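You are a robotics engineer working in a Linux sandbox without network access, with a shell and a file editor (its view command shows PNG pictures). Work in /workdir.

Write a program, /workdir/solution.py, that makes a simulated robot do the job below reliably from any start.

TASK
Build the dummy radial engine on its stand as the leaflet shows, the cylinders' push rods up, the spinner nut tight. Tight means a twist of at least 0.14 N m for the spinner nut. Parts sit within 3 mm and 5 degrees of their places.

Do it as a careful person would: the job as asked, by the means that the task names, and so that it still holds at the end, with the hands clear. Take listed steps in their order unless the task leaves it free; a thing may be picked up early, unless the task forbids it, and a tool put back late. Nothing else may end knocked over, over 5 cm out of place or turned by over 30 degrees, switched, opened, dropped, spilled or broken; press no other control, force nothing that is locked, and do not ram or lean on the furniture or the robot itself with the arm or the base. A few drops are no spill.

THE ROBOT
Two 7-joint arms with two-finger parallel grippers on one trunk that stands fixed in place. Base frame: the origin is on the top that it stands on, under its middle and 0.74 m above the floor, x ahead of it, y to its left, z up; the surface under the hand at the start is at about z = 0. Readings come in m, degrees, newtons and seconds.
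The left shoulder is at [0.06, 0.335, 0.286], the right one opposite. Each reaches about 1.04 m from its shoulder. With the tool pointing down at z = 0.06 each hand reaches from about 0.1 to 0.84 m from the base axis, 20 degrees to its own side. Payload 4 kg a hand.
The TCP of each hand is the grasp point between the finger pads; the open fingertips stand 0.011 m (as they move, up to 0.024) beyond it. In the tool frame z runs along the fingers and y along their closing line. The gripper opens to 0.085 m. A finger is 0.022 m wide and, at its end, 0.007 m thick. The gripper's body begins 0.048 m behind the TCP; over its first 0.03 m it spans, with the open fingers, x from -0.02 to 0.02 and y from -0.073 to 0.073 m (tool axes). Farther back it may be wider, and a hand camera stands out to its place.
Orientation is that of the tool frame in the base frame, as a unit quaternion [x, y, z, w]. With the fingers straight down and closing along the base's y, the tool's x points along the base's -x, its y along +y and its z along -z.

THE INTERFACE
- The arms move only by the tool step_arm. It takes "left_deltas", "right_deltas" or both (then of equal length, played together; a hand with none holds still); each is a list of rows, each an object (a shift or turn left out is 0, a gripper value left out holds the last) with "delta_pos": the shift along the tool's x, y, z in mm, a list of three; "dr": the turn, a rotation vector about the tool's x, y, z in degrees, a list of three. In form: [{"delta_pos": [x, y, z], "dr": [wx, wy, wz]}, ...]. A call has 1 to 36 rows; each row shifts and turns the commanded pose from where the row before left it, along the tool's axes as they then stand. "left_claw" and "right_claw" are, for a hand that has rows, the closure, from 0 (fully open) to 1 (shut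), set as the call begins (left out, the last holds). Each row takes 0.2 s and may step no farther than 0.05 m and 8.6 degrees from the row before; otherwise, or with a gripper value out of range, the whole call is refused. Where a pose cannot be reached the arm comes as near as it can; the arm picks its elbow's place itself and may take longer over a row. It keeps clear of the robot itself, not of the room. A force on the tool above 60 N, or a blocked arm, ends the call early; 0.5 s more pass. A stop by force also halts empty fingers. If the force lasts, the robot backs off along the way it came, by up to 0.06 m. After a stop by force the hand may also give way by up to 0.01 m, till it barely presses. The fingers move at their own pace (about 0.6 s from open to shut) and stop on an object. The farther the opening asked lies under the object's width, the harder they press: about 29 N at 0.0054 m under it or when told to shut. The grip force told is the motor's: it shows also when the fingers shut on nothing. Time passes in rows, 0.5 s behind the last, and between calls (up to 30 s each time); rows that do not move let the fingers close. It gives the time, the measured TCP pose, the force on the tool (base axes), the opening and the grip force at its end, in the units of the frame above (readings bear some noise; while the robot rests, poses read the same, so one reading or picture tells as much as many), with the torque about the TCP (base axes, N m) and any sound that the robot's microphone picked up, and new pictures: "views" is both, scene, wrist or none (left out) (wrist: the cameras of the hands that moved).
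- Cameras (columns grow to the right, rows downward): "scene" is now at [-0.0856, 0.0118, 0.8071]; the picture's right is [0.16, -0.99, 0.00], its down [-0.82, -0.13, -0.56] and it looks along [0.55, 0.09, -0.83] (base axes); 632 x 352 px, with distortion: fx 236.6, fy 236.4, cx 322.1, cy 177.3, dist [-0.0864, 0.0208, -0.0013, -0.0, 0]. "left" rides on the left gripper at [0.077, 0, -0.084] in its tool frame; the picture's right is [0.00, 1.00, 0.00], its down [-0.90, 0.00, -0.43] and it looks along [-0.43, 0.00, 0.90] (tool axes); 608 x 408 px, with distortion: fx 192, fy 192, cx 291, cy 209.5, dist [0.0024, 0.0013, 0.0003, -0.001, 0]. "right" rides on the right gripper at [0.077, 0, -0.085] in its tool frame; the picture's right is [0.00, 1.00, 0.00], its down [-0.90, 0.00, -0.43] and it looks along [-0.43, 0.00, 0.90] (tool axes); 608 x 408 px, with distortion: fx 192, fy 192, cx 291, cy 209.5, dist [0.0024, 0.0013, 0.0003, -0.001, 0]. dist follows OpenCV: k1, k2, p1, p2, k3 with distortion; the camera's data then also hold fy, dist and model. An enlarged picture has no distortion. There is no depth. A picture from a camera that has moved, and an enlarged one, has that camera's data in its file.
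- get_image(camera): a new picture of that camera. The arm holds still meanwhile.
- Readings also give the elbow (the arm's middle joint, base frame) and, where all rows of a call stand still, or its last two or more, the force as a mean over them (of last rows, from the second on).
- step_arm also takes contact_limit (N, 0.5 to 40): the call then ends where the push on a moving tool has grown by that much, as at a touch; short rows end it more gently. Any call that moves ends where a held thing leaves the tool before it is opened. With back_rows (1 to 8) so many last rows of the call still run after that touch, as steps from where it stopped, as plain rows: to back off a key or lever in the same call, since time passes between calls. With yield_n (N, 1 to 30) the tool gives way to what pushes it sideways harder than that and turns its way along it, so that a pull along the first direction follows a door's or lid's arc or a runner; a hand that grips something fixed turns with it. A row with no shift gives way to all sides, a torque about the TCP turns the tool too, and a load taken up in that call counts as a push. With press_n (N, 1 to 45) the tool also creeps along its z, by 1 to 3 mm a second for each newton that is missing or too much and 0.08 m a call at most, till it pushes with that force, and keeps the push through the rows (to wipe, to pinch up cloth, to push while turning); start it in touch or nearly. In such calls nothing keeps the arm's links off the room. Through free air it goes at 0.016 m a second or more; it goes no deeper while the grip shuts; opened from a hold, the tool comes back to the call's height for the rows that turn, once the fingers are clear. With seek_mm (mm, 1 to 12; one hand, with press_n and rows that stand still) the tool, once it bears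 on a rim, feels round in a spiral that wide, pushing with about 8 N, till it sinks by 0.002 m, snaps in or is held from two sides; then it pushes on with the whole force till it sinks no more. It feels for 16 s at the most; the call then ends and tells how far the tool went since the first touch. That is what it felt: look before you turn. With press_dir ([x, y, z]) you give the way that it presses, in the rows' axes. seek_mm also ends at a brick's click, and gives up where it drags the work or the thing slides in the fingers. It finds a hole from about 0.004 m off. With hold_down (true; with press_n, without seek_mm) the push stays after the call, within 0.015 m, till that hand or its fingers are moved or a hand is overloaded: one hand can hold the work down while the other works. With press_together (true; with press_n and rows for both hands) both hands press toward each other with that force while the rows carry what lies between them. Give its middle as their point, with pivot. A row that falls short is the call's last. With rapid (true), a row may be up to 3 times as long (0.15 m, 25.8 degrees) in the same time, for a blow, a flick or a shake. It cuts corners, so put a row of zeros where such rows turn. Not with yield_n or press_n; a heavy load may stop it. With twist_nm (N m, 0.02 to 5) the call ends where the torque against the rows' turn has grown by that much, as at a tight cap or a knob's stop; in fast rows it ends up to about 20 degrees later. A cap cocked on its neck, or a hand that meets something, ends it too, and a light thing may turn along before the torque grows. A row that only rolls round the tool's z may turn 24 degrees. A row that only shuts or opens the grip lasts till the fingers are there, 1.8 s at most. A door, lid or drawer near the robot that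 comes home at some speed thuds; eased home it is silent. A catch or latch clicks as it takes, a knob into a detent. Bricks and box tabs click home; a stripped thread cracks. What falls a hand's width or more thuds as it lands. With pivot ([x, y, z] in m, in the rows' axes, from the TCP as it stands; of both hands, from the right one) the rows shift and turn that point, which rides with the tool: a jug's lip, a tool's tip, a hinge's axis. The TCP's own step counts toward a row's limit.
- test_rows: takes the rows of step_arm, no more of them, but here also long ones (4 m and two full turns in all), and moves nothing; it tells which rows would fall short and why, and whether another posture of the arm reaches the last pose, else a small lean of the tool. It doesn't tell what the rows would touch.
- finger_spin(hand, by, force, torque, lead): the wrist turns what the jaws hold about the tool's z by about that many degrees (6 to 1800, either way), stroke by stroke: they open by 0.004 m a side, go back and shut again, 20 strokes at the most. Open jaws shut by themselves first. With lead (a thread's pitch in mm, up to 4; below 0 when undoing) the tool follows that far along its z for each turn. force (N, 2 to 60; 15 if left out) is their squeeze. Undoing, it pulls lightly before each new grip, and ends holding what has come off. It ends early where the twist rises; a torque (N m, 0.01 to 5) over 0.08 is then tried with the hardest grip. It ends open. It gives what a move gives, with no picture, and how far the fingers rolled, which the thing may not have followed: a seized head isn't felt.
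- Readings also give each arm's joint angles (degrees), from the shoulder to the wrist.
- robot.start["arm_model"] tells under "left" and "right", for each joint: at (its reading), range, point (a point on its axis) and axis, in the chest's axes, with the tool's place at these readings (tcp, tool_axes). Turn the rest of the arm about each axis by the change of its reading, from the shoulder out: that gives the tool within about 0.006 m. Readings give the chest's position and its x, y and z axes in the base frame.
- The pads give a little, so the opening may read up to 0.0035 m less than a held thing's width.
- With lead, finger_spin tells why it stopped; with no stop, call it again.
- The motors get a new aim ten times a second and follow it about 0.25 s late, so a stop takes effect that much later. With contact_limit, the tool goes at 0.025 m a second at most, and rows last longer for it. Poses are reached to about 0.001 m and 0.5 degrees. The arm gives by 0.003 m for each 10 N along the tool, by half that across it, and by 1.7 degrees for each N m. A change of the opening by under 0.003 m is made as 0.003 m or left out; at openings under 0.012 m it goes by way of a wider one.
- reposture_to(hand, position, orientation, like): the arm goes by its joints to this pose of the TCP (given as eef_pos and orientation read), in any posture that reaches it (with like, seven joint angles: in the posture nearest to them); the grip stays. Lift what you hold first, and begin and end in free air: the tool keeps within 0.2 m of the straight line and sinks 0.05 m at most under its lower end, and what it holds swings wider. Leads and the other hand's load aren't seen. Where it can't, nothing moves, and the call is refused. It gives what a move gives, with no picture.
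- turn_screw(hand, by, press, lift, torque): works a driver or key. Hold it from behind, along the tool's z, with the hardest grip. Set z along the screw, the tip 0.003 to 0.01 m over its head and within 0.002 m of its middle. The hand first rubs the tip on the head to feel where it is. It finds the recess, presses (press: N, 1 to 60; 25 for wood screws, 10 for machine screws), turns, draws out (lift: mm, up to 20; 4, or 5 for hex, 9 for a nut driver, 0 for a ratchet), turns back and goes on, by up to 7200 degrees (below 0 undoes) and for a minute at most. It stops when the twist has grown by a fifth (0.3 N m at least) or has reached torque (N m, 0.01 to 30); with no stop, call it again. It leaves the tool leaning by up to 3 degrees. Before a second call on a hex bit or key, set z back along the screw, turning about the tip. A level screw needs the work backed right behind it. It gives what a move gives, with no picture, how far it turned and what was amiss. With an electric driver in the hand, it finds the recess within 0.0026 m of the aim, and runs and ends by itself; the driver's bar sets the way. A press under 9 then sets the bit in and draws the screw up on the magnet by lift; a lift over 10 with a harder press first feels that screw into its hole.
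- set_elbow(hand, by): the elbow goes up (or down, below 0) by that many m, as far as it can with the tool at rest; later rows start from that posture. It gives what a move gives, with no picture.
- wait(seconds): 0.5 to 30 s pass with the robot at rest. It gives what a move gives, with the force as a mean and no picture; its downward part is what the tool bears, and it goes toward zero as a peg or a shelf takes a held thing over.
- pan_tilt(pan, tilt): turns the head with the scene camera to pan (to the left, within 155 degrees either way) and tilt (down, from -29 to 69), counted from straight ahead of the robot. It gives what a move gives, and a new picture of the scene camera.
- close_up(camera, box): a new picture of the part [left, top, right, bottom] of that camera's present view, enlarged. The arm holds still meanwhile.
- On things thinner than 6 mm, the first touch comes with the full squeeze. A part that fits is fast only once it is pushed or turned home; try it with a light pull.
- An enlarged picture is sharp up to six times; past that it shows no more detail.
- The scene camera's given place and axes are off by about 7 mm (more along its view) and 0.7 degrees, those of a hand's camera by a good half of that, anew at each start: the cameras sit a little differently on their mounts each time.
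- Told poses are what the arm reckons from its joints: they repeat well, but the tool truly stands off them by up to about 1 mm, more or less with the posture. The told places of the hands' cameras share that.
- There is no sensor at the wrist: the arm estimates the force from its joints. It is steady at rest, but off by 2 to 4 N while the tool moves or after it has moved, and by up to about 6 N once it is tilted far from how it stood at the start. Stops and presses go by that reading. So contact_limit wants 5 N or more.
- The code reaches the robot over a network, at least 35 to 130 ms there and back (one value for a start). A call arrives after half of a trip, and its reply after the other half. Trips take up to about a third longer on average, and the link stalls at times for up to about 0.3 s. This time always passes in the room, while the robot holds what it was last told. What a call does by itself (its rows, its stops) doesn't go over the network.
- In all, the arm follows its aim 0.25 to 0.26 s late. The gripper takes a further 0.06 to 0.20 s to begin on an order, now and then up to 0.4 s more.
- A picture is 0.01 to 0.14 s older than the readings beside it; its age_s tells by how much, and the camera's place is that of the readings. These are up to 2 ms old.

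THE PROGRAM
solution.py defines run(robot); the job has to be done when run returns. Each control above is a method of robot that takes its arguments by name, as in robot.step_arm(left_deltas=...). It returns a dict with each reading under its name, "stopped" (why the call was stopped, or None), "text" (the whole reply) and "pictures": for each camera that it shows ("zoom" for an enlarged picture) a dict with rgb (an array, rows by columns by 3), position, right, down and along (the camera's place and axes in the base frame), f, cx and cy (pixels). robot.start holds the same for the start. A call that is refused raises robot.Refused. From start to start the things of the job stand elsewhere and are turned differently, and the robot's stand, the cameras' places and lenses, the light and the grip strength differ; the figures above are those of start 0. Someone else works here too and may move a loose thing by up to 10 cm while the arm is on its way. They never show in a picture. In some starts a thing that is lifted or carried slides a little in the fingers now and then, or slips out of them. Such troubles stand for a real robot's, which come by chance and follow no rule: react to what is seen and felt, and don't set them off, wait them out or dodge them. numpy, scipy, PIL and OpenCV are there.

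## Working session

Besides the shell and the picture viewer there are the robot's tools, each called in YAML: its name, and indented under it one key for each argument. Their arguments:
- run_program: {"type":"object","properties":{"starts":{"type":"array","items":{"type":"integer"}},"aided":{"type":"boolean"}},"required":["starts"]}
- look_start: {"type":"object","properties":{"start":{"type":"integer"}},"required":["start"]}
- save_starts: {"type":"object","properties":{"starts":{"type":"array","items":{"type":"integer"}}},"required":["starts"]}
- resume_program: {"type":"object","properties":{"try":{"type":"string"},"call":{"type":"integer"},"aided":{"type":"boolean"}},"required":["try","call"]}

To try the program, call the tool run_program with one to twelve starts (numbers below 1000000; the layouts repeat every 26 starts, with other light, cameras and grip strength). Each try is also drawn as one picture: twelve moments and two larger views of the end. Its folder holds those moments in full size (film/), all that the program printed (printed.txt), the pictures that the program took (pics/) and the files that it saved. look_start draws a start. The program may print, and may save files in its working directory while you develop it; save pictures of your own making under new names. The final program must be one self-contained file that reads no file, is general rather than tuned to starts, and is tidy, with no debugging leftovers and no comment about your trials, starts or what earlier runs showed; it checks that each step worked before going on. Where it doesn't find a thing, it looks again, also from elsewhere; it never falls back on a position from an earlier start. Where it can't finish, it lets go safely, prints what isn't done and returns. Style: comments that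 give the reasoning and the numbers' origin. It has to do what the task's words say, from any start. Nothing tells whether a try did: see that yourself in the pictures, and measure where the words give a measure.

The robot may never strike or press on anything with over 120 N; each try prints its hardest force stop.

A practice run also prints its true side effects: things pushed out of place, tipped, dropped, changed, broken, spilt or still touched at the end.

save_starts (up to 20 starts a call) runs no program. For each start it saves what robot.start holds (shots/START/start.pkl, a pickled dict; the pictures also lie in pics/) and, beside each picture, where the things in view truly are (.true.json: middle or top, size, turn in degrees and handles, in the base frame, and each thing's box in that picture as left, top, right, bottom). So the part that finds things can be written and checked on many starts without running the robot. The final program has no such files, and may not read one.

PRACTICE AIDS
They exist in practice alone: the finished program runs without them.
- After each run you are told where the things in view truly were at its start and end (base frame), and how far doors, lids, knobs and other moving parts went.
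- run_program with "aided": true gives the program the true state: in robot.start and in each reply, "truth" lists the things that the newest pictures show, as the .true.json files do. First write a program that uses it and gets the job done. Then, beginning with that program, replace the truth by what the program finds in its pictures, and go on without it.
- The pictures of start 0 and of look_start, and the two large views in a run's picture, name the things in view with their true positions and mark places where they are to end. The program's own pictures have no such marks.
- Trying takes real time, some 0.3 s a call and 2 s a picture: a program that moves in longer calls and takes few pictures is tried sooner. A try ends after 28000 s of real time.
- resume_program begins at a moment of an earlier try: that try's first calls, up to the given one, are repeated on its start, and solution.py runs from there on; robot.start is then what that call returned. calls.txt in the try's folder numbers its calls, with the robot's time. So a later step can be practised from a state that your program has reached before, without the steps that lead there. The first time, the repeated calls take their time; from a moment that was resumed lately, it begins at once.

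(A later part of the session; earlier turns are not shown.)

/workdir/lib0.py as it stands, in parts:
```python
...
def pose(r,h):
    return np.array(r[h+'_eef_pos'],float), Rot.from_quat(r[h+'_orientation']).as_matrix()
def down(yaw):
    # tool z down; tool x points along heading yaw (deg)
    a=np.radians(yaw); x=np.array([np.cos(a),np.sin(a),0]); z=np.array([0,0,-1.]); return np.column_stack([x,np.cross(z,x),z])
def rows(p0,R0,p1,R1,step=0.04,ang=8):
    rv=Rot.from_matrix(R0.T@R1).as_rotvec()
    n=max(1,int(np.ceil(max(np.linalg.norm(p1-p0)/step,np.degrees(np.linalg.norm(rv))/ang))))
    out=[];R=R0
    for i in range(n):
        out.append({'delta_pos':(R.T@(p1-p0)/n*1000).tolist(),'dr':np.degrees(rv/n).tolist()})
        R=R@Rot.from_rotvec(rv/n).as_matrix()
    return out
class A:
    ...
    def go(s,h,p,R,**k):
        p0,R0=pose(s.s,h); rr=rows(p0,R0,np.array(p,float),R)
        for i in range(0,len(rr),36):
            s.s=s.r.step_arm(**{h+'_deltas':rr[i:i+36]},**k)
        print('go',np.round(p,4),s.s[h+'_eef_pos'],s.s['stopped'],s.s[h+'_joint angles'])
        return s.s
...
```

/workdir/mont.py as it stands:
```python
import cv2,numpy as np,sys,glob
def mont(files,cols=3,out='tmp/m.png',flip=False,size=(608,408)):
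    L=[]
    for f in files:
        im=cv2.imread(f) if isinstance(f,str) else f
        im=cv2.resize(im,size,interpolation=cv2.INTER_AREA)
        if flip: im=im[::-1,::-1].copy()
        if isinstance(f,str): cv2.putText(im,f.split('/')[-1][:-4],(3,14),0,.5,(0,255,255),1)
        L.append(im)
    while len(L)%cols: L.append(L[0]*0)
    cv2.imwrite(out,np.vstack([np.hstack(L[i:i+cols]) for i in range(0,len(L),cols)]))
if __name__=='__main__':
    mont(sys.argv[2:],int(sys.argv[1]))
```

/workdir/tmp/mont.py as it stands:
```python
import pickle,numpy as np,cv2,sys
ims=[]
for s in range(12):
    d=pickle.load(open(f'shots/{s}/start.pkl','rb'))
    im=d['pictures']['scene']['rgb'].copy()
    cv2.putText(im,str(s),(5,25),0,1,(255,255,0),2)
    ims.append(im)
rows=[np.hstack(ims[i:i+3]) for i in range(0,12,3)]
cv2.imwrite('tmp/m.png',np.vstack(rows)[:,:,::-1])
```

View /workdir/tmp/m.png

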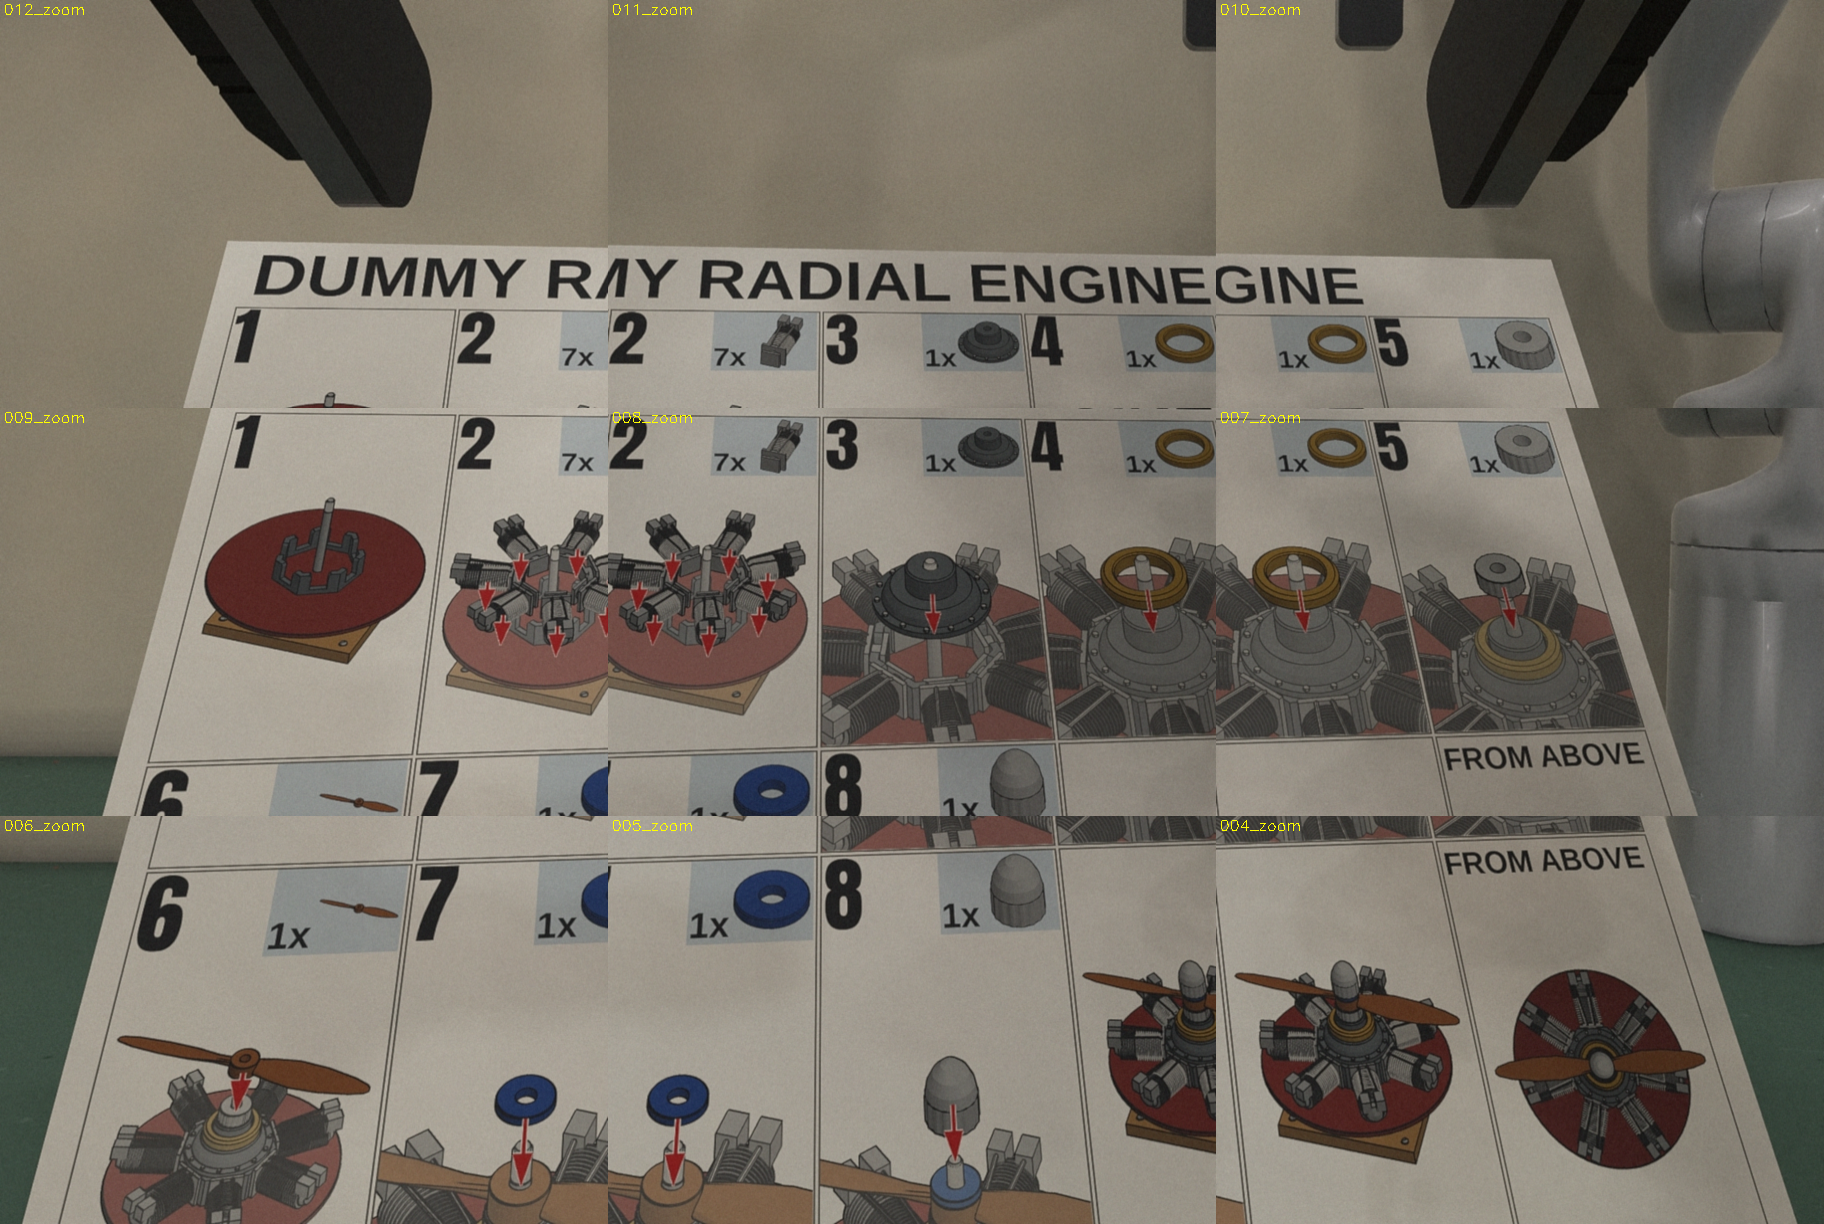

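View /workdir/tmp/m2.png

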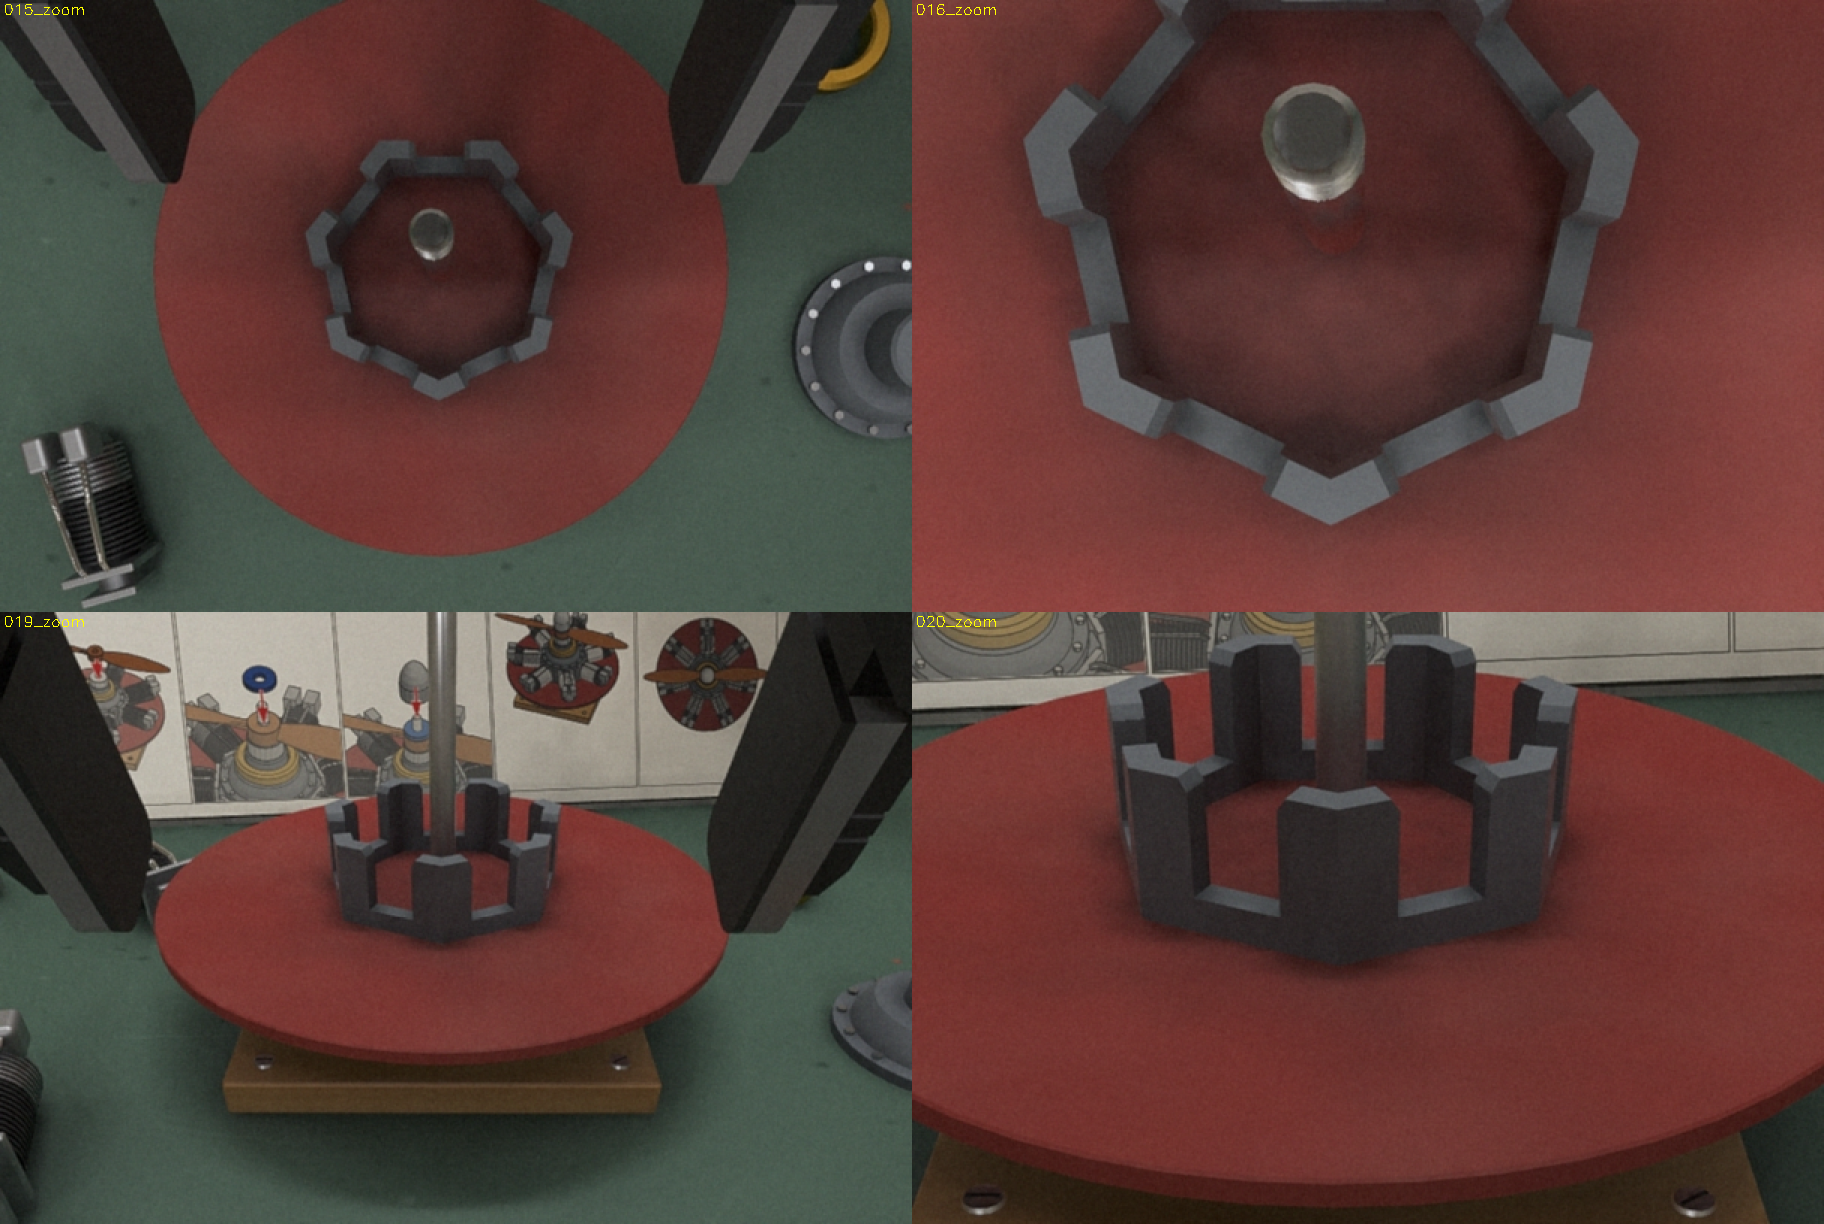

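View /workdir/tmp/m3.png

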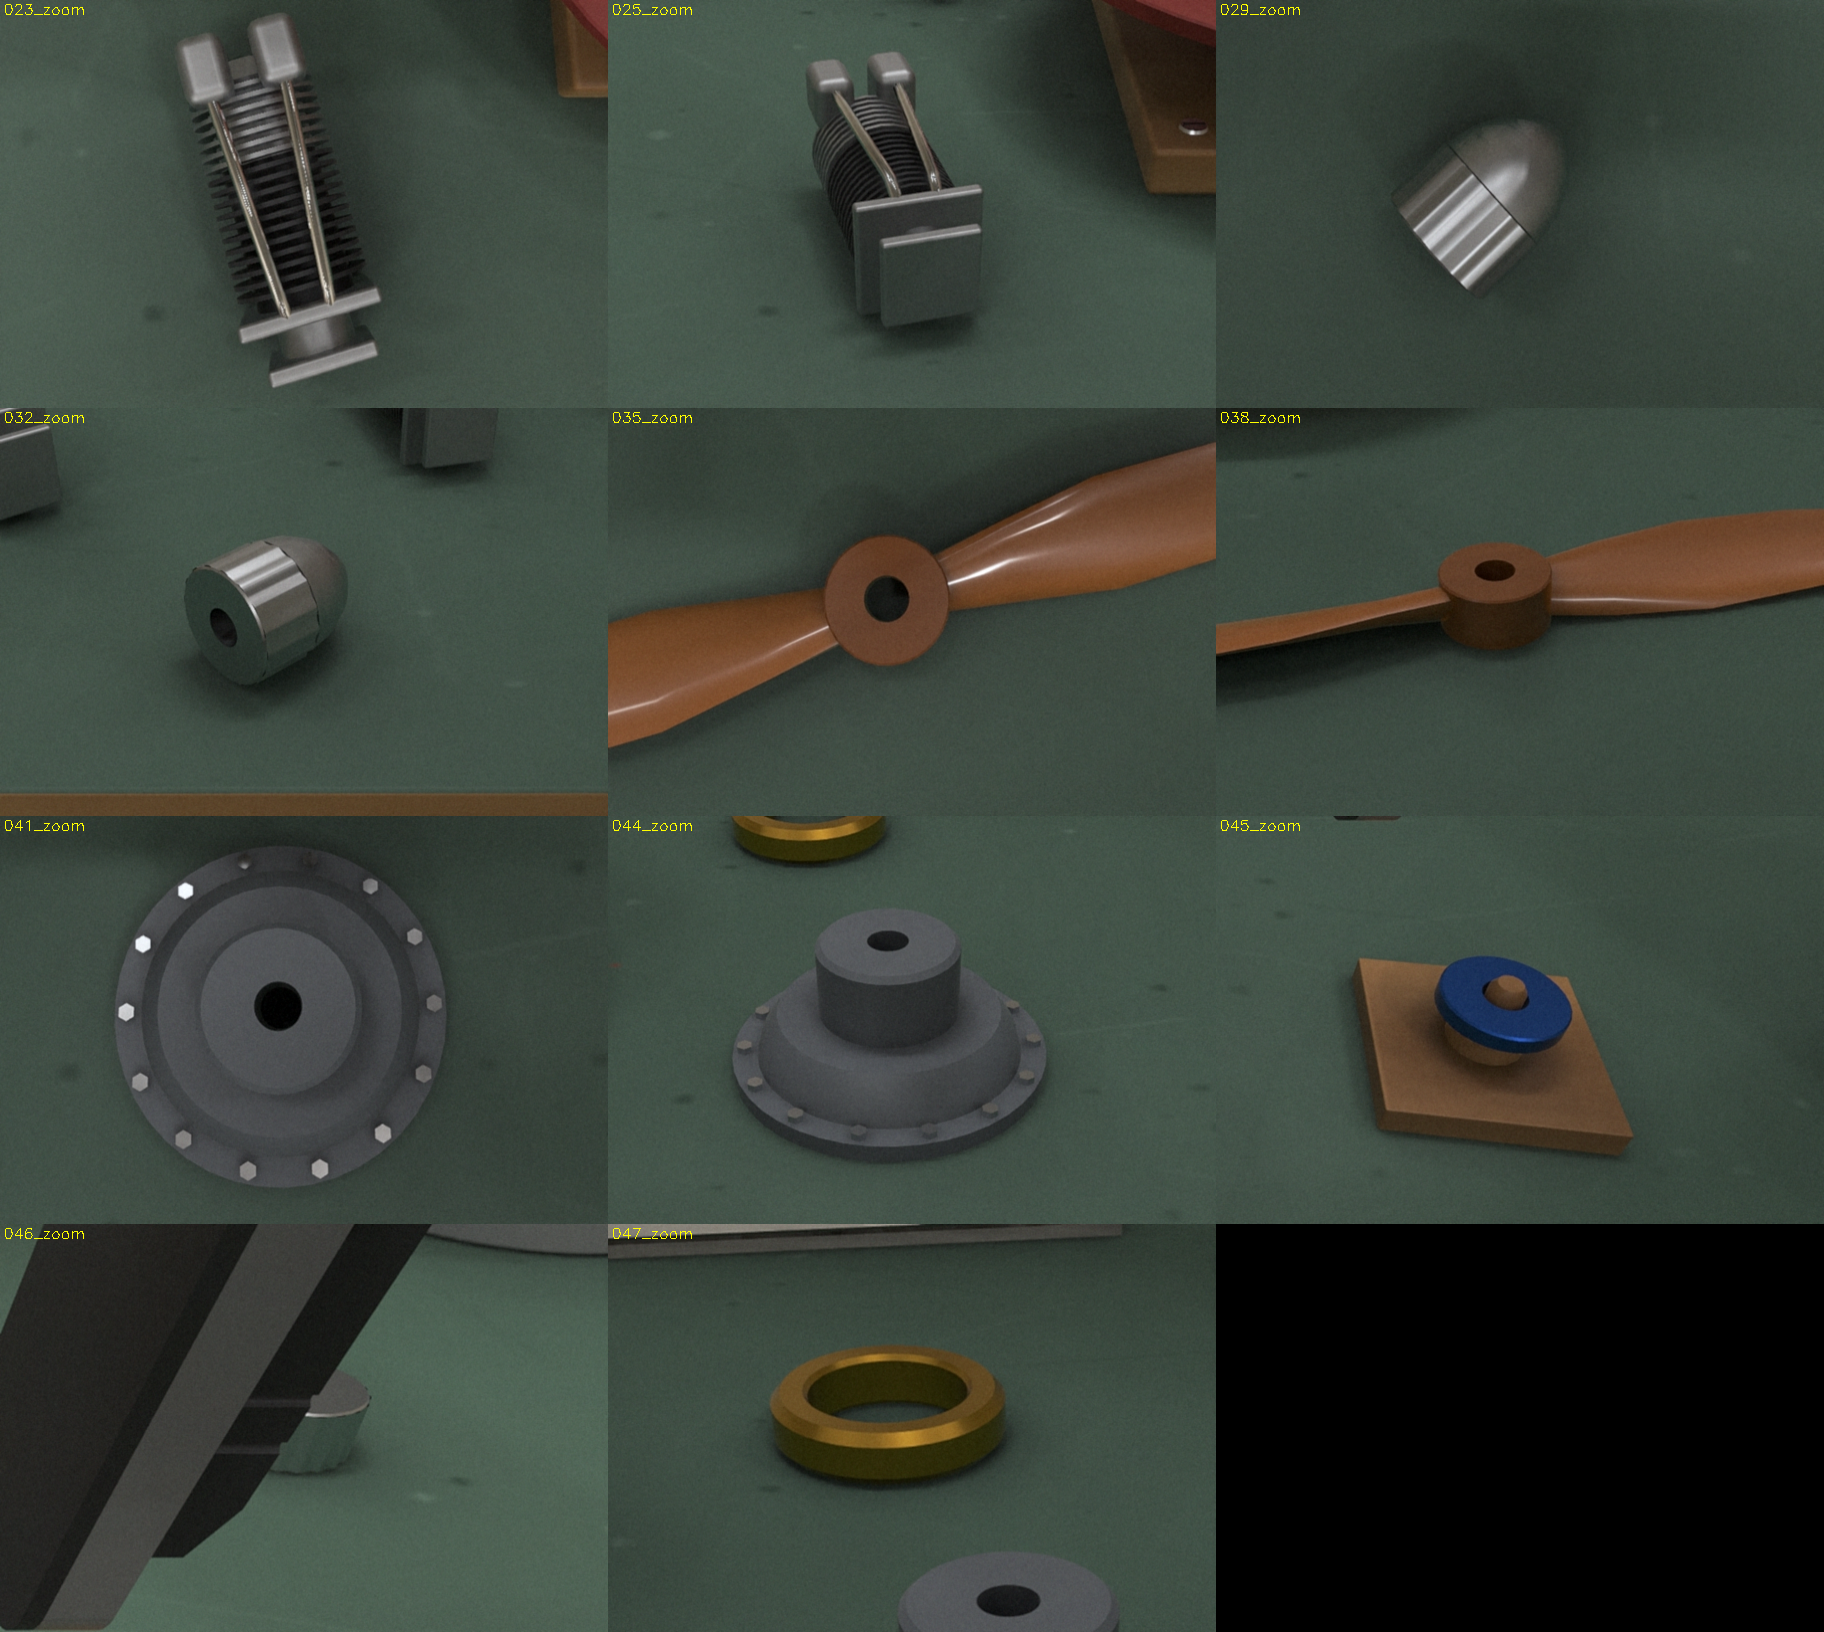

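```bash
cd /workdir
cat > kin.py <<'E'
import numpy as np
from scipy.spatial.transform import Rotation as Rot
def fk(model,q,chest=(0,0,0.286)):
    R=np.eye(3);t=np.zeros(3);pts=[];ax=[]
    for i in range(7):
        a=np.array(model['axis'][i]);a/=np.linalg.norm(a);p=np.array(model['point'][i])
        pts.append(R@p+t+chest);ax.append(R@a)
        Ri=Rot.from_rotvec(a*np.radians(q[i]-model['at'][i])).as_matrix()
        t=t+R@(p-Ri@p);R=R@Ri
    return R@model['tcp']+t+chest,R@np.array(model['tool_axes']).T,np.array(pts),np.array(ax)
E
python3 -c "
from kin import *
import pickle
np.set_printoptions(precision=4,suppress=True)
for s in (0,1,12):
  d=pickle.load(open(f'shots/{s}/start.pkl','rb'))
  for h in ('left','right'):
    p,R,pts,ax=fk(d['arm_model'][h],np.zeros(7));print(h,p,R.ravel());print(np.hstack([pts,ax]))
d=pickle.load(open(f'shots/1/start.pkl','rb'))
print(fk(d['arm_model']['left'],[-66.0, 31.3, -53.7, 140.0, 13.1, 26.4, -86.1])[0],[0.2814, 0.3315, 0.0914])
print(fk(d['arm_model']['right'],[59.6, -7.7, 55.2, 90.3, 6.9, 94.6, 175.2])[2])
for s in range(26):
  d=pickle.load(open(f'shots/{s}/start.pkl','rb'))
  print(s,d['left_joint angles'],d['right_joint angles'],d['left_eef_pos'],d['right_eef_pos'],d['pictures']['left']['f'],d['pictures']['scene']['f'],d['pictures']['left']['rgb'].shape[:2],d['pictures']['scene']['rgb'].shape[:2])
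"
cat lib0.py > solution.py; cat >> solution.py <<'E'
def run(robot):
    a=A(robot)
    for p,t in ((-80,0),(-80,45),(-150,20),(150,40),(0,10),(80,60)):
        r=robot.pan_tilt(pan=p,tilt=t); print(r['pictures']['scene']['position'],r['t'])
    a.go('left',[0.47,0.35,0.45],down(170))
    R=down(215)@Rot.from_euler('y',-45,degrees=True).as_matrix()
    r=robot.test_rows(left_deltas=[{'delta_pos':[400,0,0]},{'delta_pos':[0,-300,0]}]); print(r)
    r=robot.test_rows(left_deltas=[{'delta_pos':[20,0,0]}]); print(r)
    R=down(30)@Rot.from_euler('y',-55,degrees=True).as_matrix()
    q=Rot.from_matrix(R).as_quat().tolist()
    r=robot.reposture_to(hand='left',position=[0.35,0.3,0.42],orientation=q); print(r['text'])
    robot.get_image(camera='left')
    R=down(30)@Rot.from_euler('y',-80,degrees=True).as_matrix()
    a.s=r
    a.go('left',[0.35,0.3,0.52],R,views='wrist')
    R=down(0)@Rot.from_euler('y',-70,degrees=True).as_matrix()
    r=robot.get_image(camera='right');print(r.keys(),r['text'])
E
```

```text
left [0.0601 0.3286 1.3307] [-1.      0.0001 -0.0001 -0.0001 -1.     -0.     -0.0001 -0.      1.    ]
[[ 0.06    0.33    0.1577  0.      0.     -1.    ]
 [ 0.06    0.3354  0.286  -0.0001  1.      0.    ]
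 [ 0.0599  0.3417  0.4965 -0.      0.      1.    ]
 [ 0.06    0.3354  0.7068 -0.      1.      0.    ]
 [ 0.06    0.329   0.9152 -0.0001 -0.0001  1.    ]
 [ 0.06    0.3288  1.0212 -0.0001  1.      0.0001]
 [ 0.0601  0.3286  1.1887 -0.0001 -0.      1.    ]]
right [ 0.0601 -0.3286  1.3307] [-1.      0.      0.0002 -0.     -1.     -0.0001  0.0002 -0.0001  1.    ]
[[ 0.06   -0.33    0.1577  0.      0.      1.    ]
 [ 0.06   -0.3353  0.286  -0.      1.      0.    ]
 [ 0.06   -0.3418  0.4964 -0.0001 -0.     -1.    ]
 [ 0.06   -0.3354  0.7068  0.      1.     -0.    ]
 [ 0.0601 -0.3291  0.9153 -0.0002 -0.     -1.    ]
 [ 0.0601 -0.3288  1.0212  0.      1.      0.    ]
 [ 0.0601 -0.3286  1.1887 -0.0002  0.0001 -1.    ]]
left [0.0601 0.3286 1.3307] [-1.     -0.0001  0.      0.0001 -1.      0.      0.      0.      1.    ]
[[ 0.06    0.33    0.1577  0.      0.     -1.    ]
 [ 0.06    0.3353  0.286   0.0001  1.      0.    ]
 [ 0.06    0.3417  0.4964  0.      0.      1.    ]
 [ 0.06    0.3354  0.7068  0.0001  1.      0.    ]
 [ 0.06    0.329   0.9152 -0.0001  0.      1.    ]
 [ 0.06    0.3288  1.0212  0.0002  1.     -0.    ]
 [ 0.0601  0.3286  1.1886  0.      0.      1.    ]]
right [ 0.0602 -0.3287  1.3306] [-1.     -0.0001  0.0002  0.0001 -1.     -0.0001  0.0002 -0.0001  1.    ]
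[[ 0.06   -0.33    0.1577  0.      0.      1.    ]
 [ 0.06   -0.3354  0.286   0.      1.      0.    ]
 [ 0.06   -0.3417  0.4965 -0.     -0.     -1.    ]
 [ 0.0601 -0.3354  0.7068  0.      1.      0.    ]
 [ 0.0601 -0.329   0.9151 -0.0001  0.0001 -1.    ]
 [ 0.0601 -0.3288  1.0211  0.0001  1.      0.0001]
 [ 0.0602 -0.3287  1.1885 -0.0002  0.0001 -1.    ]]
left [0.06   0.3287 1.3307] [-1.     -0.     -0.0002  0.     -1.     -0.     -0.0002 -0.      1.    ]
[[ 0.06    0.33    0.1577  0.      0.     -1.    ]
 [ 0.06    0.3354  0.286  -0.0001  1.      0.    ]
 [ 0.0599  0.3418  0.4964  0.      0.      1.    ]
 [ 0.0599  0.3354  0.7068 -0.0001  1.     -0.    ]
 [ 0.0599  0.329   0.9152 -0.0001 -0.      1.    ]
 [ 0.0599  0.3289  1.0212 -0.      1.      0.    ]
 [ 0.06    0.3286  1.1886 -0.0002 -0.      1.    ]]
right [ 0.06   -0.3286  1.3306] [-1.      0.      0.0001 -0.     -1.     -0.      0.0001 -0.      1.    ]
[[ 0.06   -0.33    0.1577  0.      0.      1.    ]
 [ 0.06   -0.3353  0.286  -0.0001  1.      0.    ]
 [ 0.0601 -0.3418  0.4964 -0.0001  0.0001 -1.    ]
 [ 0.06   -0.3354  0.7068 -0.0001  1.      0.    ]
 [ 0.0601 -0.329   0.9152 -0.0001  0.     -1.    ]
 [ 0.0601 -0.3289  1.0211 -0.0001  1.      0.0001]
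 [ 0.06   -0.3286  1.1885 -0.0001  0.     -1.    ]]
[0.281  0.3314 0.0917] [0.2814, 0.3315, 0.0914]
[[ 0.06   -0.33    0.1577]
 [ 0.0646 -0.3327  0.286 ]
 [ 0.0558 -0.3602  0.4946]
 [ 0.0411 -0.3783  0.7037]
 [ 0.2479 -0.3568  0.7193]
 [ 0.3533 -0.3489  0.7268]
 [ 0.3518 -0.3505  0.5594]]
0 [-2.0, 2.9, -15.9, 90.6, 1.0, 86.7, 166.0] [17.2, 8.9, -22.6, 80.7, 3.4, 91.1, 140.4] [0.3824, 0.2553, 0.3782] [0.3597, -0.1125, 0.3987] 192.0 236.6 (408, 608) (352, 632)
1 [20.7, 16.3, 52.8, 75.4, -13.0, 94.4, -150.1] [43.6, 18.1, -1.0, 78.5, 0.3, 83.5, 135.4] [0.4533, 0.4447, 0.4017] [0.3756, -0.0198, 0.3406] 192.0 318.3 (408, 608) (352, 632)
2 [26.7, -2.1, -0.7, 87.1, 0.0, 95.0, 152.6] [23.9, 12.1, -17.9, 89.2, 3.8, 79.3, 137.8] [0.3234, 0.1916, 0.4241] [0.3658, -0.0886, 0.33] 192.0 239.2 (408, 608) (352, 632)
3 [7.9, 11.1, 33.8, 83.8, -6.0, 86.9, -154.3] [46.1, 19.6, 0.4, 76.3, -0.1, 84.1, 134.4] [0.4305, 0.4561, 0.3712] [0.3756, -0.0039, 0.3406] 192.0 276.7 (408, 608) (352, 632)
4 [28.9, 18.0, 62.2, 87.0, -15.9, 84.6, -146.4] [42.2, 19.1, -2.9, 84.7, 1.0, 76.2, 134.8] [0.4465, 0.4402, 0.3438] [0.3759, -0.0201, 0.2994] 192.0 249.3 (408, 608) (352, 632)
5 [7.7, 15.4, 27.1, 87.3, -7.1, 79.0, -160.1] [21.3, 23.0, -18.5, 72.4, 7.3, 85.8, 141.1] [0.4664, 0.4192, 0.3205] [0.4533, -0.0749, 0.3413] 192.0 271.6 (408, 608) (352, 632)
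6 [-0.9, 8.5, 26.9, 84.7, -3.8, 87.6, -152.4] [46.9, 22.0, -1.0, 75.1, 0.4, 82.8, 132.2] [0.4063, 0.4777, 0.3786] [0.376, 0.0175, 0.3271] 192.0 251.0 (408, 608) (352, 632)
7 [22.1, 12.4, 56.8, 77.7, -10.4, 95.3, -146.9] [48.3, 22.5, 0.2, 74.4, 0.0, 83.2, 132.0] [0.4175, 0.4679, 0.4146] [0.3749, 0.0228, 0.3276] 192.0 267.8 (408, 608) (352, 632)
8 [108.7, -29.2, 66.1, 99.6, 26.5, 92.7, 135.7] [48.0, 22.1, 0.2, 64.8, -0.1, 93.2, 132.2] [0.3543, 0.2936, 0.3651] [0.3756, 0.0212, 0.3835] 192.0 310.3 (408, 608) (352, 632)
9 [30.4, 19.0, 64.7, 82.0, -17.2, 89.6, -146.9] [33.8, 15.1, -10.1, 83.2, 2.6, 82.0, 136.0] [0.4547, 0.4321, 0.3682] [0.3723, -0.0535, 0.3391] 192.0 267.2 (408, 608) (352, 632)
10 [42.3, -7.6, 15.8, 93.6, 2.0, 93.7, 153.6] [41.7, 15.0, -0.3, 69.6, 0.1, 95.3, 138.0] [0.3013, 0.2243, 0.4144] [0.3735, -0.0467, 0.4127] 192.0 295.6 (408, 608) (352, 632)
11 [14.8, 12.6, 42.3, 85.8, -8.4, 85.0, -152.3] [48.6, 22.2, 2.0, 80.0, -0.8, 77.8, 133.5] [0.4345, 0.4519, 0.3573] [0.3759, 0.0137, 0.2989] 192.0 299.6 (408, 608) (352, 632)
12 [43.7, 33.9, 4.6, 39.6, -2.7, 106.4, 139.4] [-23.5, 0.8, 6.9, 91.2, 0.0, 88.0, -149.6] [0.4592, -0.0308, 0.4142] [0.3383, -0.4911, 0.3861] 192.0 315.1 (408, 608) (352, 632)
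13 [48.6, 37.4, 7.5, 42.5, -4.6, 100.1, 136.4] [-1.7, 26.1, 43.1, 75.0, -17.5, 85.6, -136.8] [0.4538, -0.0776, 0.3652] [0.4811, -0.5525, 0.3258] 192.0 255.0 (408, 608) (352, 632)
14 [2.4, 22.2, 42.0, 80.6, -14.9, 82.7, -140.7] [45.9, 18.9, 1.0, 69.3, -0.3, 91.7, 135.1] [0.4686, 0.5226, 0.3233] [0.3765, -0.0084, 0.3847] 192.0 309.4 (408, 608) (352, 632)
15 [-12.0, 10.9, 28.7, 82.5, -5.2, 87.9, -139.6] [46.2, 20.5, -0.5, 71.7, 0.1, 87.7, 133.3] [0.3831, 0.5517, 0.3768] [0.3762, 0.0066, 0.3583] 192.0 261.6 (408, 608) (352, 632)
16 [36.3, 27.8, 71.1, 84.7, -26.3, 86.1, -145.5] [28.2, 24.3, -11.4, 64.2, 4.7, 91.8, 141.6] [0.4904, 0.3905, 0.3214] [0.4567, -0.0526, 0.3713] 192.0 248.6 (408, 608) (352, 632)
17 [21.1, 37.3, -21.9, 51.2, 13.1, 93.5, 141.9] [110.6, -32.5, 65.3, 102.7, 29.3, 92.0, 131.8] [0.5414, 0.0459, 0.333] [0.3519, -0.2965, 0.3477] 192.0 303.0 (408, 608) (352, 632)
18 [0.6, 4.0, 19.5, 83.9, -1.3, 92.2, -161.1] [52.1, 25.3, 2.6, 68.4, -1.1, 86.4, 130.3] [0.3915, 0.431, 0.4087] [0.3725, 0.0526, 0.3369] 192.0 320.9 (408, 608) (352, 632)
19 [36.2, 44.7, -4.0, 41.1, 2.8, 94.2, 141.2] [-5.9, 13.9, 33.4, 90.0, -7.7, 78.4, -140.0] [0.5419, -0.0425, 0.2992] [0.4029, -0.5405, 0.3205] 192.0 314.0 (408, 608) (352, 632)
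20 [29.7, 39.6, -9.1, 45.3, 5.8, 95.4, 143.8] [25.4, 14.5, 58.5, 86.2, -12.3, 86.2, -146.8] [0.5439, 0.0118, 0.3316] [0.43, -0.4563, 0.3604] 192.0 306.1 (408, 608) (352, 632)
21 [11.4, 4.1, 30.9, 84.7, -2.1, 91.7, -160.6] [47.8, 22.0, -0.1, 64.7, 0.1, 93.2, 132.2] [0.393, 0.4277, 0.4053] [0.3752, 0.0208, 0.3844] 192.0 307.2 (408, 608) (352, 632)
22 [28.2, 25.1, 58.2, 79.9, -21.2, 86.4, -151.3] [40.4, 18.1, -5.1, 80.7, 1.6, 81.3, 134.4] [0.504, 0.3961, 0.3338] [0.3756, -0.0231, 0.3288] 192.0 286.6 (408, 608) (352, 632)
23 [30.1, 21.6, 62.8, 79.1, -19.0, 90.5, -149.2] [42.0, 15.3, -0.2, 69.6, 0.0, 95.1, 137.8] [0.4764, 0.4133, 0.3662] [0.3734, -0.0442, 0.4104] 192.0 302.7 (408, 608) (352, 632)
24 [-5.6, 11.2, 30.7, 76.4, -5.7, 93.9, -144.8] [49.7, 24.6, 0.5, 76.3, -0.2, 79.0, 130.8] [0.4035, 0.5204, 0.4097] [0.3744, 0.0383, 0.2992] 192.0 249.6 (408, 608) (352, 632)
25 [12.8, 11.5, 40.7, 82.4, -7.6, 88.9, -152.5] [38.8, 18.7, -6.8, 85.6, 2.3, 76.0, 134.1] [0.4288, 0.4561, 0.3804] [0.3748, -0.0276, 0.2984] 192.0 253.4 (408, 608) (352, 632)
```

run_program:
  starts: [1]

```text
start 1: the program crashed; ended at 17 s after 10 calls; force stops 0; side effects: none; picture: runs/006_start1/film.png
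truly, at the start (base frame, m): finned cylinder middle [0.883, 0.304, 0.015], turned 37.0 degrees; finned cylinder middle [0.575, 0.292, 0.015], turned -74.0 degrees; finned cylinder middle [0.698, 0.323, 0.015], turned -54.0 degrees; finned cylinder middle [0.77, 0.402, 0.015], turned 164.0 degrees; finned cylinder middle [0.577, 0.134, 0.015], turned -45.0 degrees; finned cylinder middle [0.68, 0.118, 0.015], turned -22.0 degrees; finned cylinder middle [0.822, 0.203, 0.015], turned -54.0 degrees; crankcase cover middle [0.281, 0.233, 0.015], turned -178.0 degrees; ignition ring middle [0.306, 0.113, 0.005], turned -147.0 degrees; drive hub middle [0.117, 0.148, 0.006], turned 49.0 degrees; wooden propeller middle [0.373, 0.386, 0.006], turned 16.0 degrees; propeller washer middle [0.183, 0.305, 0.016], turned 171.0 degrees; spinner nut middle [0.614, 0.405, 0.013], turned -148.0 degrees; leaflet middle [0.474, -0.072, 0.133], turned -173.0 degrees
truly, at the end (base frame, m): finned cylinder middle [0.883, 0.304, 0.015], turned 37.0 degrees; finned cylinder middle [0.575, 0.292, 0.015], turned -74.0 degrees; finned cylinder middle [0.698, 0.323, 0.015], turned -54.0 degrees; finned cylinder middle [0.77, 0.402, 0.015], turned 164.0 degrees; finned cylinder middle [0.577, 0.134, 0.015], turned -45.0 degrees; finned cylinder middle [0.68, 0.118, 0.015], turned -22.0 degrees; finned cylinder middle [0.822, 0.203, 0.015], turned -54.0 degrees; crankcase cover middle [0.281, 0.233, 0.015], turned -178.0 degrees; ignition ring middle [0.306, 0.113, 0.005], turned -147.0 degrees; drive hub middle [0.117, 0.148, 0.006], turned 49.0 degrees; wooden propeller middle [0.373, 0.386, 0.006], turned 16.0 degrees; propeller washer middle [0.183, 0.305, 0.016], turned 171.0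 degrees; spinner nut middle [0.614, 0.405, 0.013], turned -148.0 degrees; leaflet middle [0.474, -0.072, 0.133], turned -173.0 degrees
[-0.1429 -0.0966  0.8998] 2.3
[-0.1448 -0.0858  0.8232] 3.9
[-0.2473 -0.0503  0.8646] 5.9
[-0.2391  0.0458  0.831 ] 10.5
[-5.900e-02  1.000e-04  8.822e-01] 13.3
[-0.1477  0.0699  0.8025] 15.3
go [0.47 0.35 0.45] [0.4699, 0.349, 0.4502] None [29.1, 16.6, 48.4, 65.0, -12.7, 103.5, -154.9]
{'stopped': None, 'text': 'left hand would fall short: row 2 (row 2: joint 6 at its end (1 is at the shoulder); short by 0.226 m and 0.0 degrees; another posture of the arm reaches the last pose)', 'left hand would fall short': 'row 2 (row 2: joint 6 at its end (1 is at the shoulder); short by 0.226 m and 0.0 degrees; another posture of the arm reaches the last pose)', 'pictures': {}}
{'stopped': None, 'text': 'every row is in reach', 'every row is in reach': '', 'pictures': {}}
Traceback (most recent call last):
  File "solution.py", line 45, in run
    r=robot.reposture_to(hand='left',position=[0.35,0.3,0.42],orientation=q); print(r['text'])
Refused: it found no way there; nothing moved
```

```bash
cd /workdir; python3 -c "
from mont import *
f=sorted(glob.glob('runs/006_start1/pics/*scene.png'))
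mont(f[1:],3,size=(632,352))
"
```

```text
(no output)
```

View /workdir/tmp/m.png

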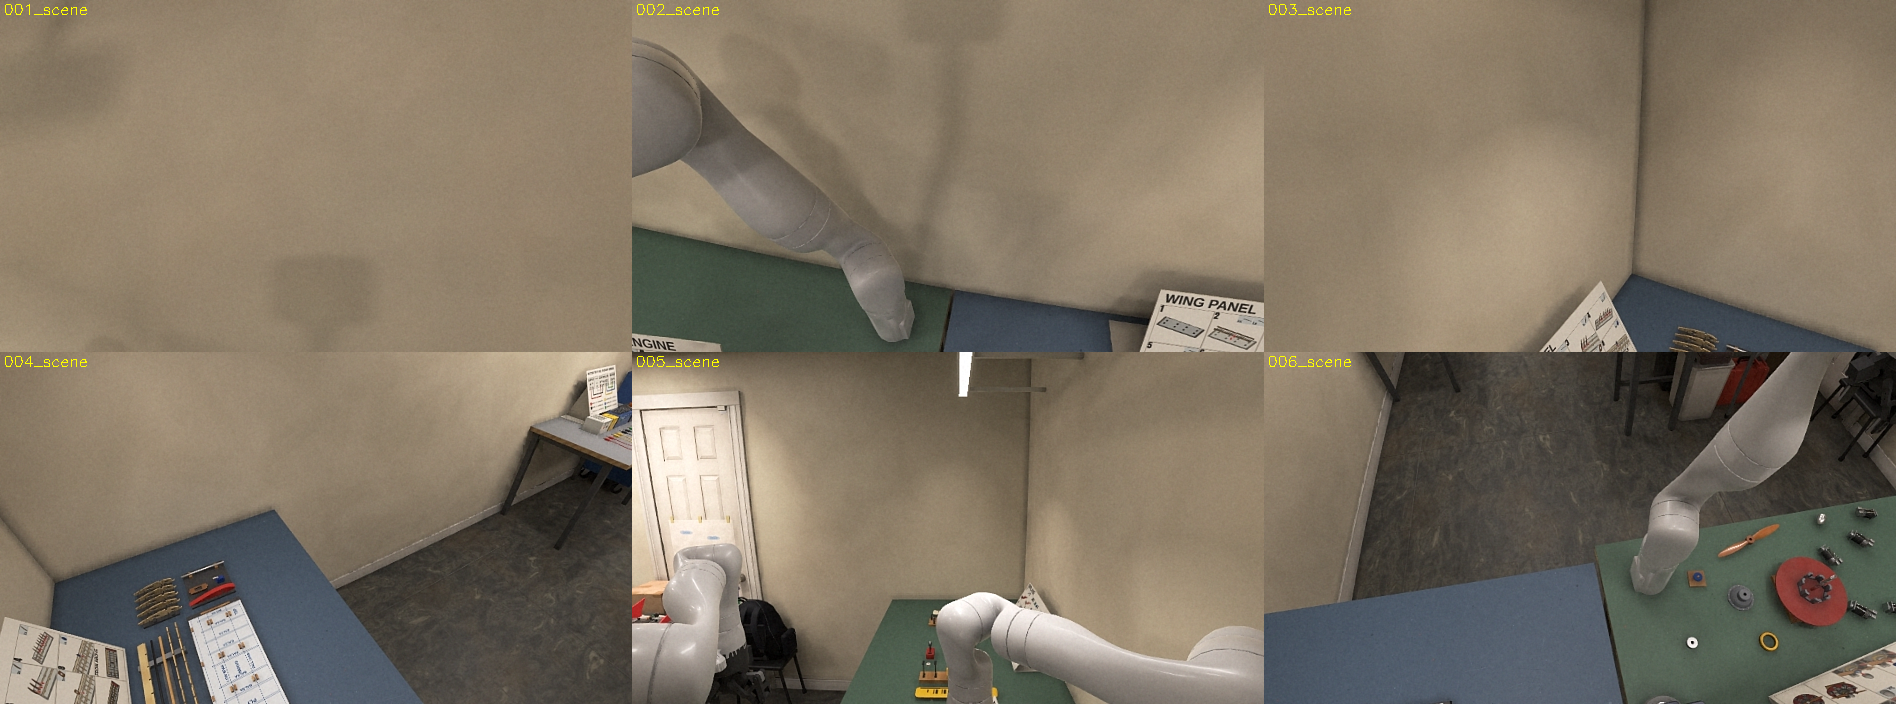

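```bash
cd /workdir; cat > kin.py <<'E'
import numpy as np
from scipy.spatial.transform import Rotation as Rot
def turn(axis, angle):
    """Rotation matrices about a unit axis for an array of angles (radians)."""
    k = np.array([[0, -axis[2], axis[1]], [axis[2], 0, -axis[0]], [-axis[1], axis[0], 0]])
    a = np.asarray(angle, float)[..., None, None]
    return np.eye(3) + np.sin(a) * k + (1 - np.cos(a)) * (k @ k)
class Chain:
    def __init__(self, model, chest):
        self.axis = np.array(model['axis']) / np.linalg.norm(model['axis'], axis=1)[:, None]
        self.point = np.array(model['point']) + chest
        self.tcp = np.array(model['tcp']) + chest
        self.tool = Rot.from_matrix(np.array(model['tool_axes']).T).as_matrix()
        self.at = np.radians(model['at'])
        self.low, self.high = np.radians(model['range']).T
        p, R, self.point, self.axis = (v[0] for v in self.forward(np.zeros((1, 7))))
        self.tcp, self.tool, self.at = p, R, np.zeros(7)
    def forward(self, q):
        R, t = np.tile(np.eye(3), (len(q), 1, 1)), np.zeros((len(q), 3))
        points, axes = [], []
        for i in range(7):
            points.append(R @ self.point[i] + t)
            axes.append(R @ self.axis[i])
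            R = R @ turn(self.axis[i], q[:, i] - self.at[i])
            t = points[-1] - R @ self.point[i]
        return R @ self.tcp + t, R @ self.tool, np.stack(points, 1), np.stack(axes, 1)
    def settle(self, q, p, R, rounds=6, W=np.ones(7)):
        q = np.array(q, float)
        for _ in range(rounds):
            pos, rot, points, axes = self.forward(q)
            miss = np.hstack([p - pos, Rot.from_matrix(R @ rot.transpose(0, 2, 1)).as_rotvec()])
            J = np.concatenate([np.cross(axes, pos[:, None] - points), axes], 2)
            JW = J*W[:,None]
            q += (JW @ np.linalg.solve(J.transpose(0, 2, 1) @ JW + 1e-5 * np.eye(6), miss[..., None]))[..., 0]
        return q, np.abs(miss).max(1)
E
cat lib0.py kin.py > solution.py; cat >> solution.py <<'E'
import json
def run(robot):
    a=A(robot)
    ch=Chain(robot.start['arm_model']['left'],np.array([0,0,.286]))
    def rep(q):
        p,R,_,_=ch.forward(np.radians([q]))
        t0=a.s['t']
        try:
            r=robot.reposture_to(hand='left',position=p[0].tolist(),orientation=Rot.from_matrix(R[0]).as_quat().tolist(),like=list(q)); a.s=r
            print('rep',q,r['left_joint angles'],np.round(p[0],4),r['left_eef_pos'],r['stopped'],round(r['t']-t0,2))
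        except robot.Refused as e: print('refused',q,e)
    rep([20,16,40,75,-13,94,-150]); print(a.s['text'])
    rep([-10,16,10,75,-13,94,-150])
    rep([-10,16,10,75,-13,94,150])
    rep([-10,16,10,75,-13,94,0])
    rep([60,-16,60,95,-13,94,0])
    rep([0,10,0,95,0,75,0])
    rep([0,10,0,95,90,-75,0])
    rep([0,10,0,95,170,-75,0])
    rep([0,10,0,95,0,75,0])
    rep([0,10,0,95,0,110,0]); robot.get_image(camera='left')
    rep([20,10,0,110,0,110,0]); robot.get_image(camera='left')
    rep([20,0,0,100,-50,110,0]); robot.get_image(camera='left')
    rep([20,0,0,90,50,110,0]); robot.get_image(camera='left')
    rep([20,0,0,90,0,90,0])
    log=[]
    for p,y in (([.5,.3,.2],0),([.8,.3,.2],60),([.6,.1,.4],-100),([.4,.25,.25],-150),([.35,.4,.2],-30),([.3,.15,.2],50),([.3,.15,.2],140),([.7,.35,.2],140),([.4,.25,.2],140)):
        q0=a.s['left_joint angles'];p0,R0=pose(a.s,'left')
        a.go('left',p,down(y))
        rr=rows(p0,R0,np.array(p),down(y));q=np.radians([q0])
        for r in rr:
            p0=p0+R0@r['delta_pos']/1000;R0=R0@Rot.from_rotvec(r['dr'],degrees=True).as_matrix()
            q,_=ch.settle(q,p0,R0)
        print('   pred',np.round(np.degrees(q[0]),1),a.s['t'],len(rr))
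E
```

```text
(no output)
```

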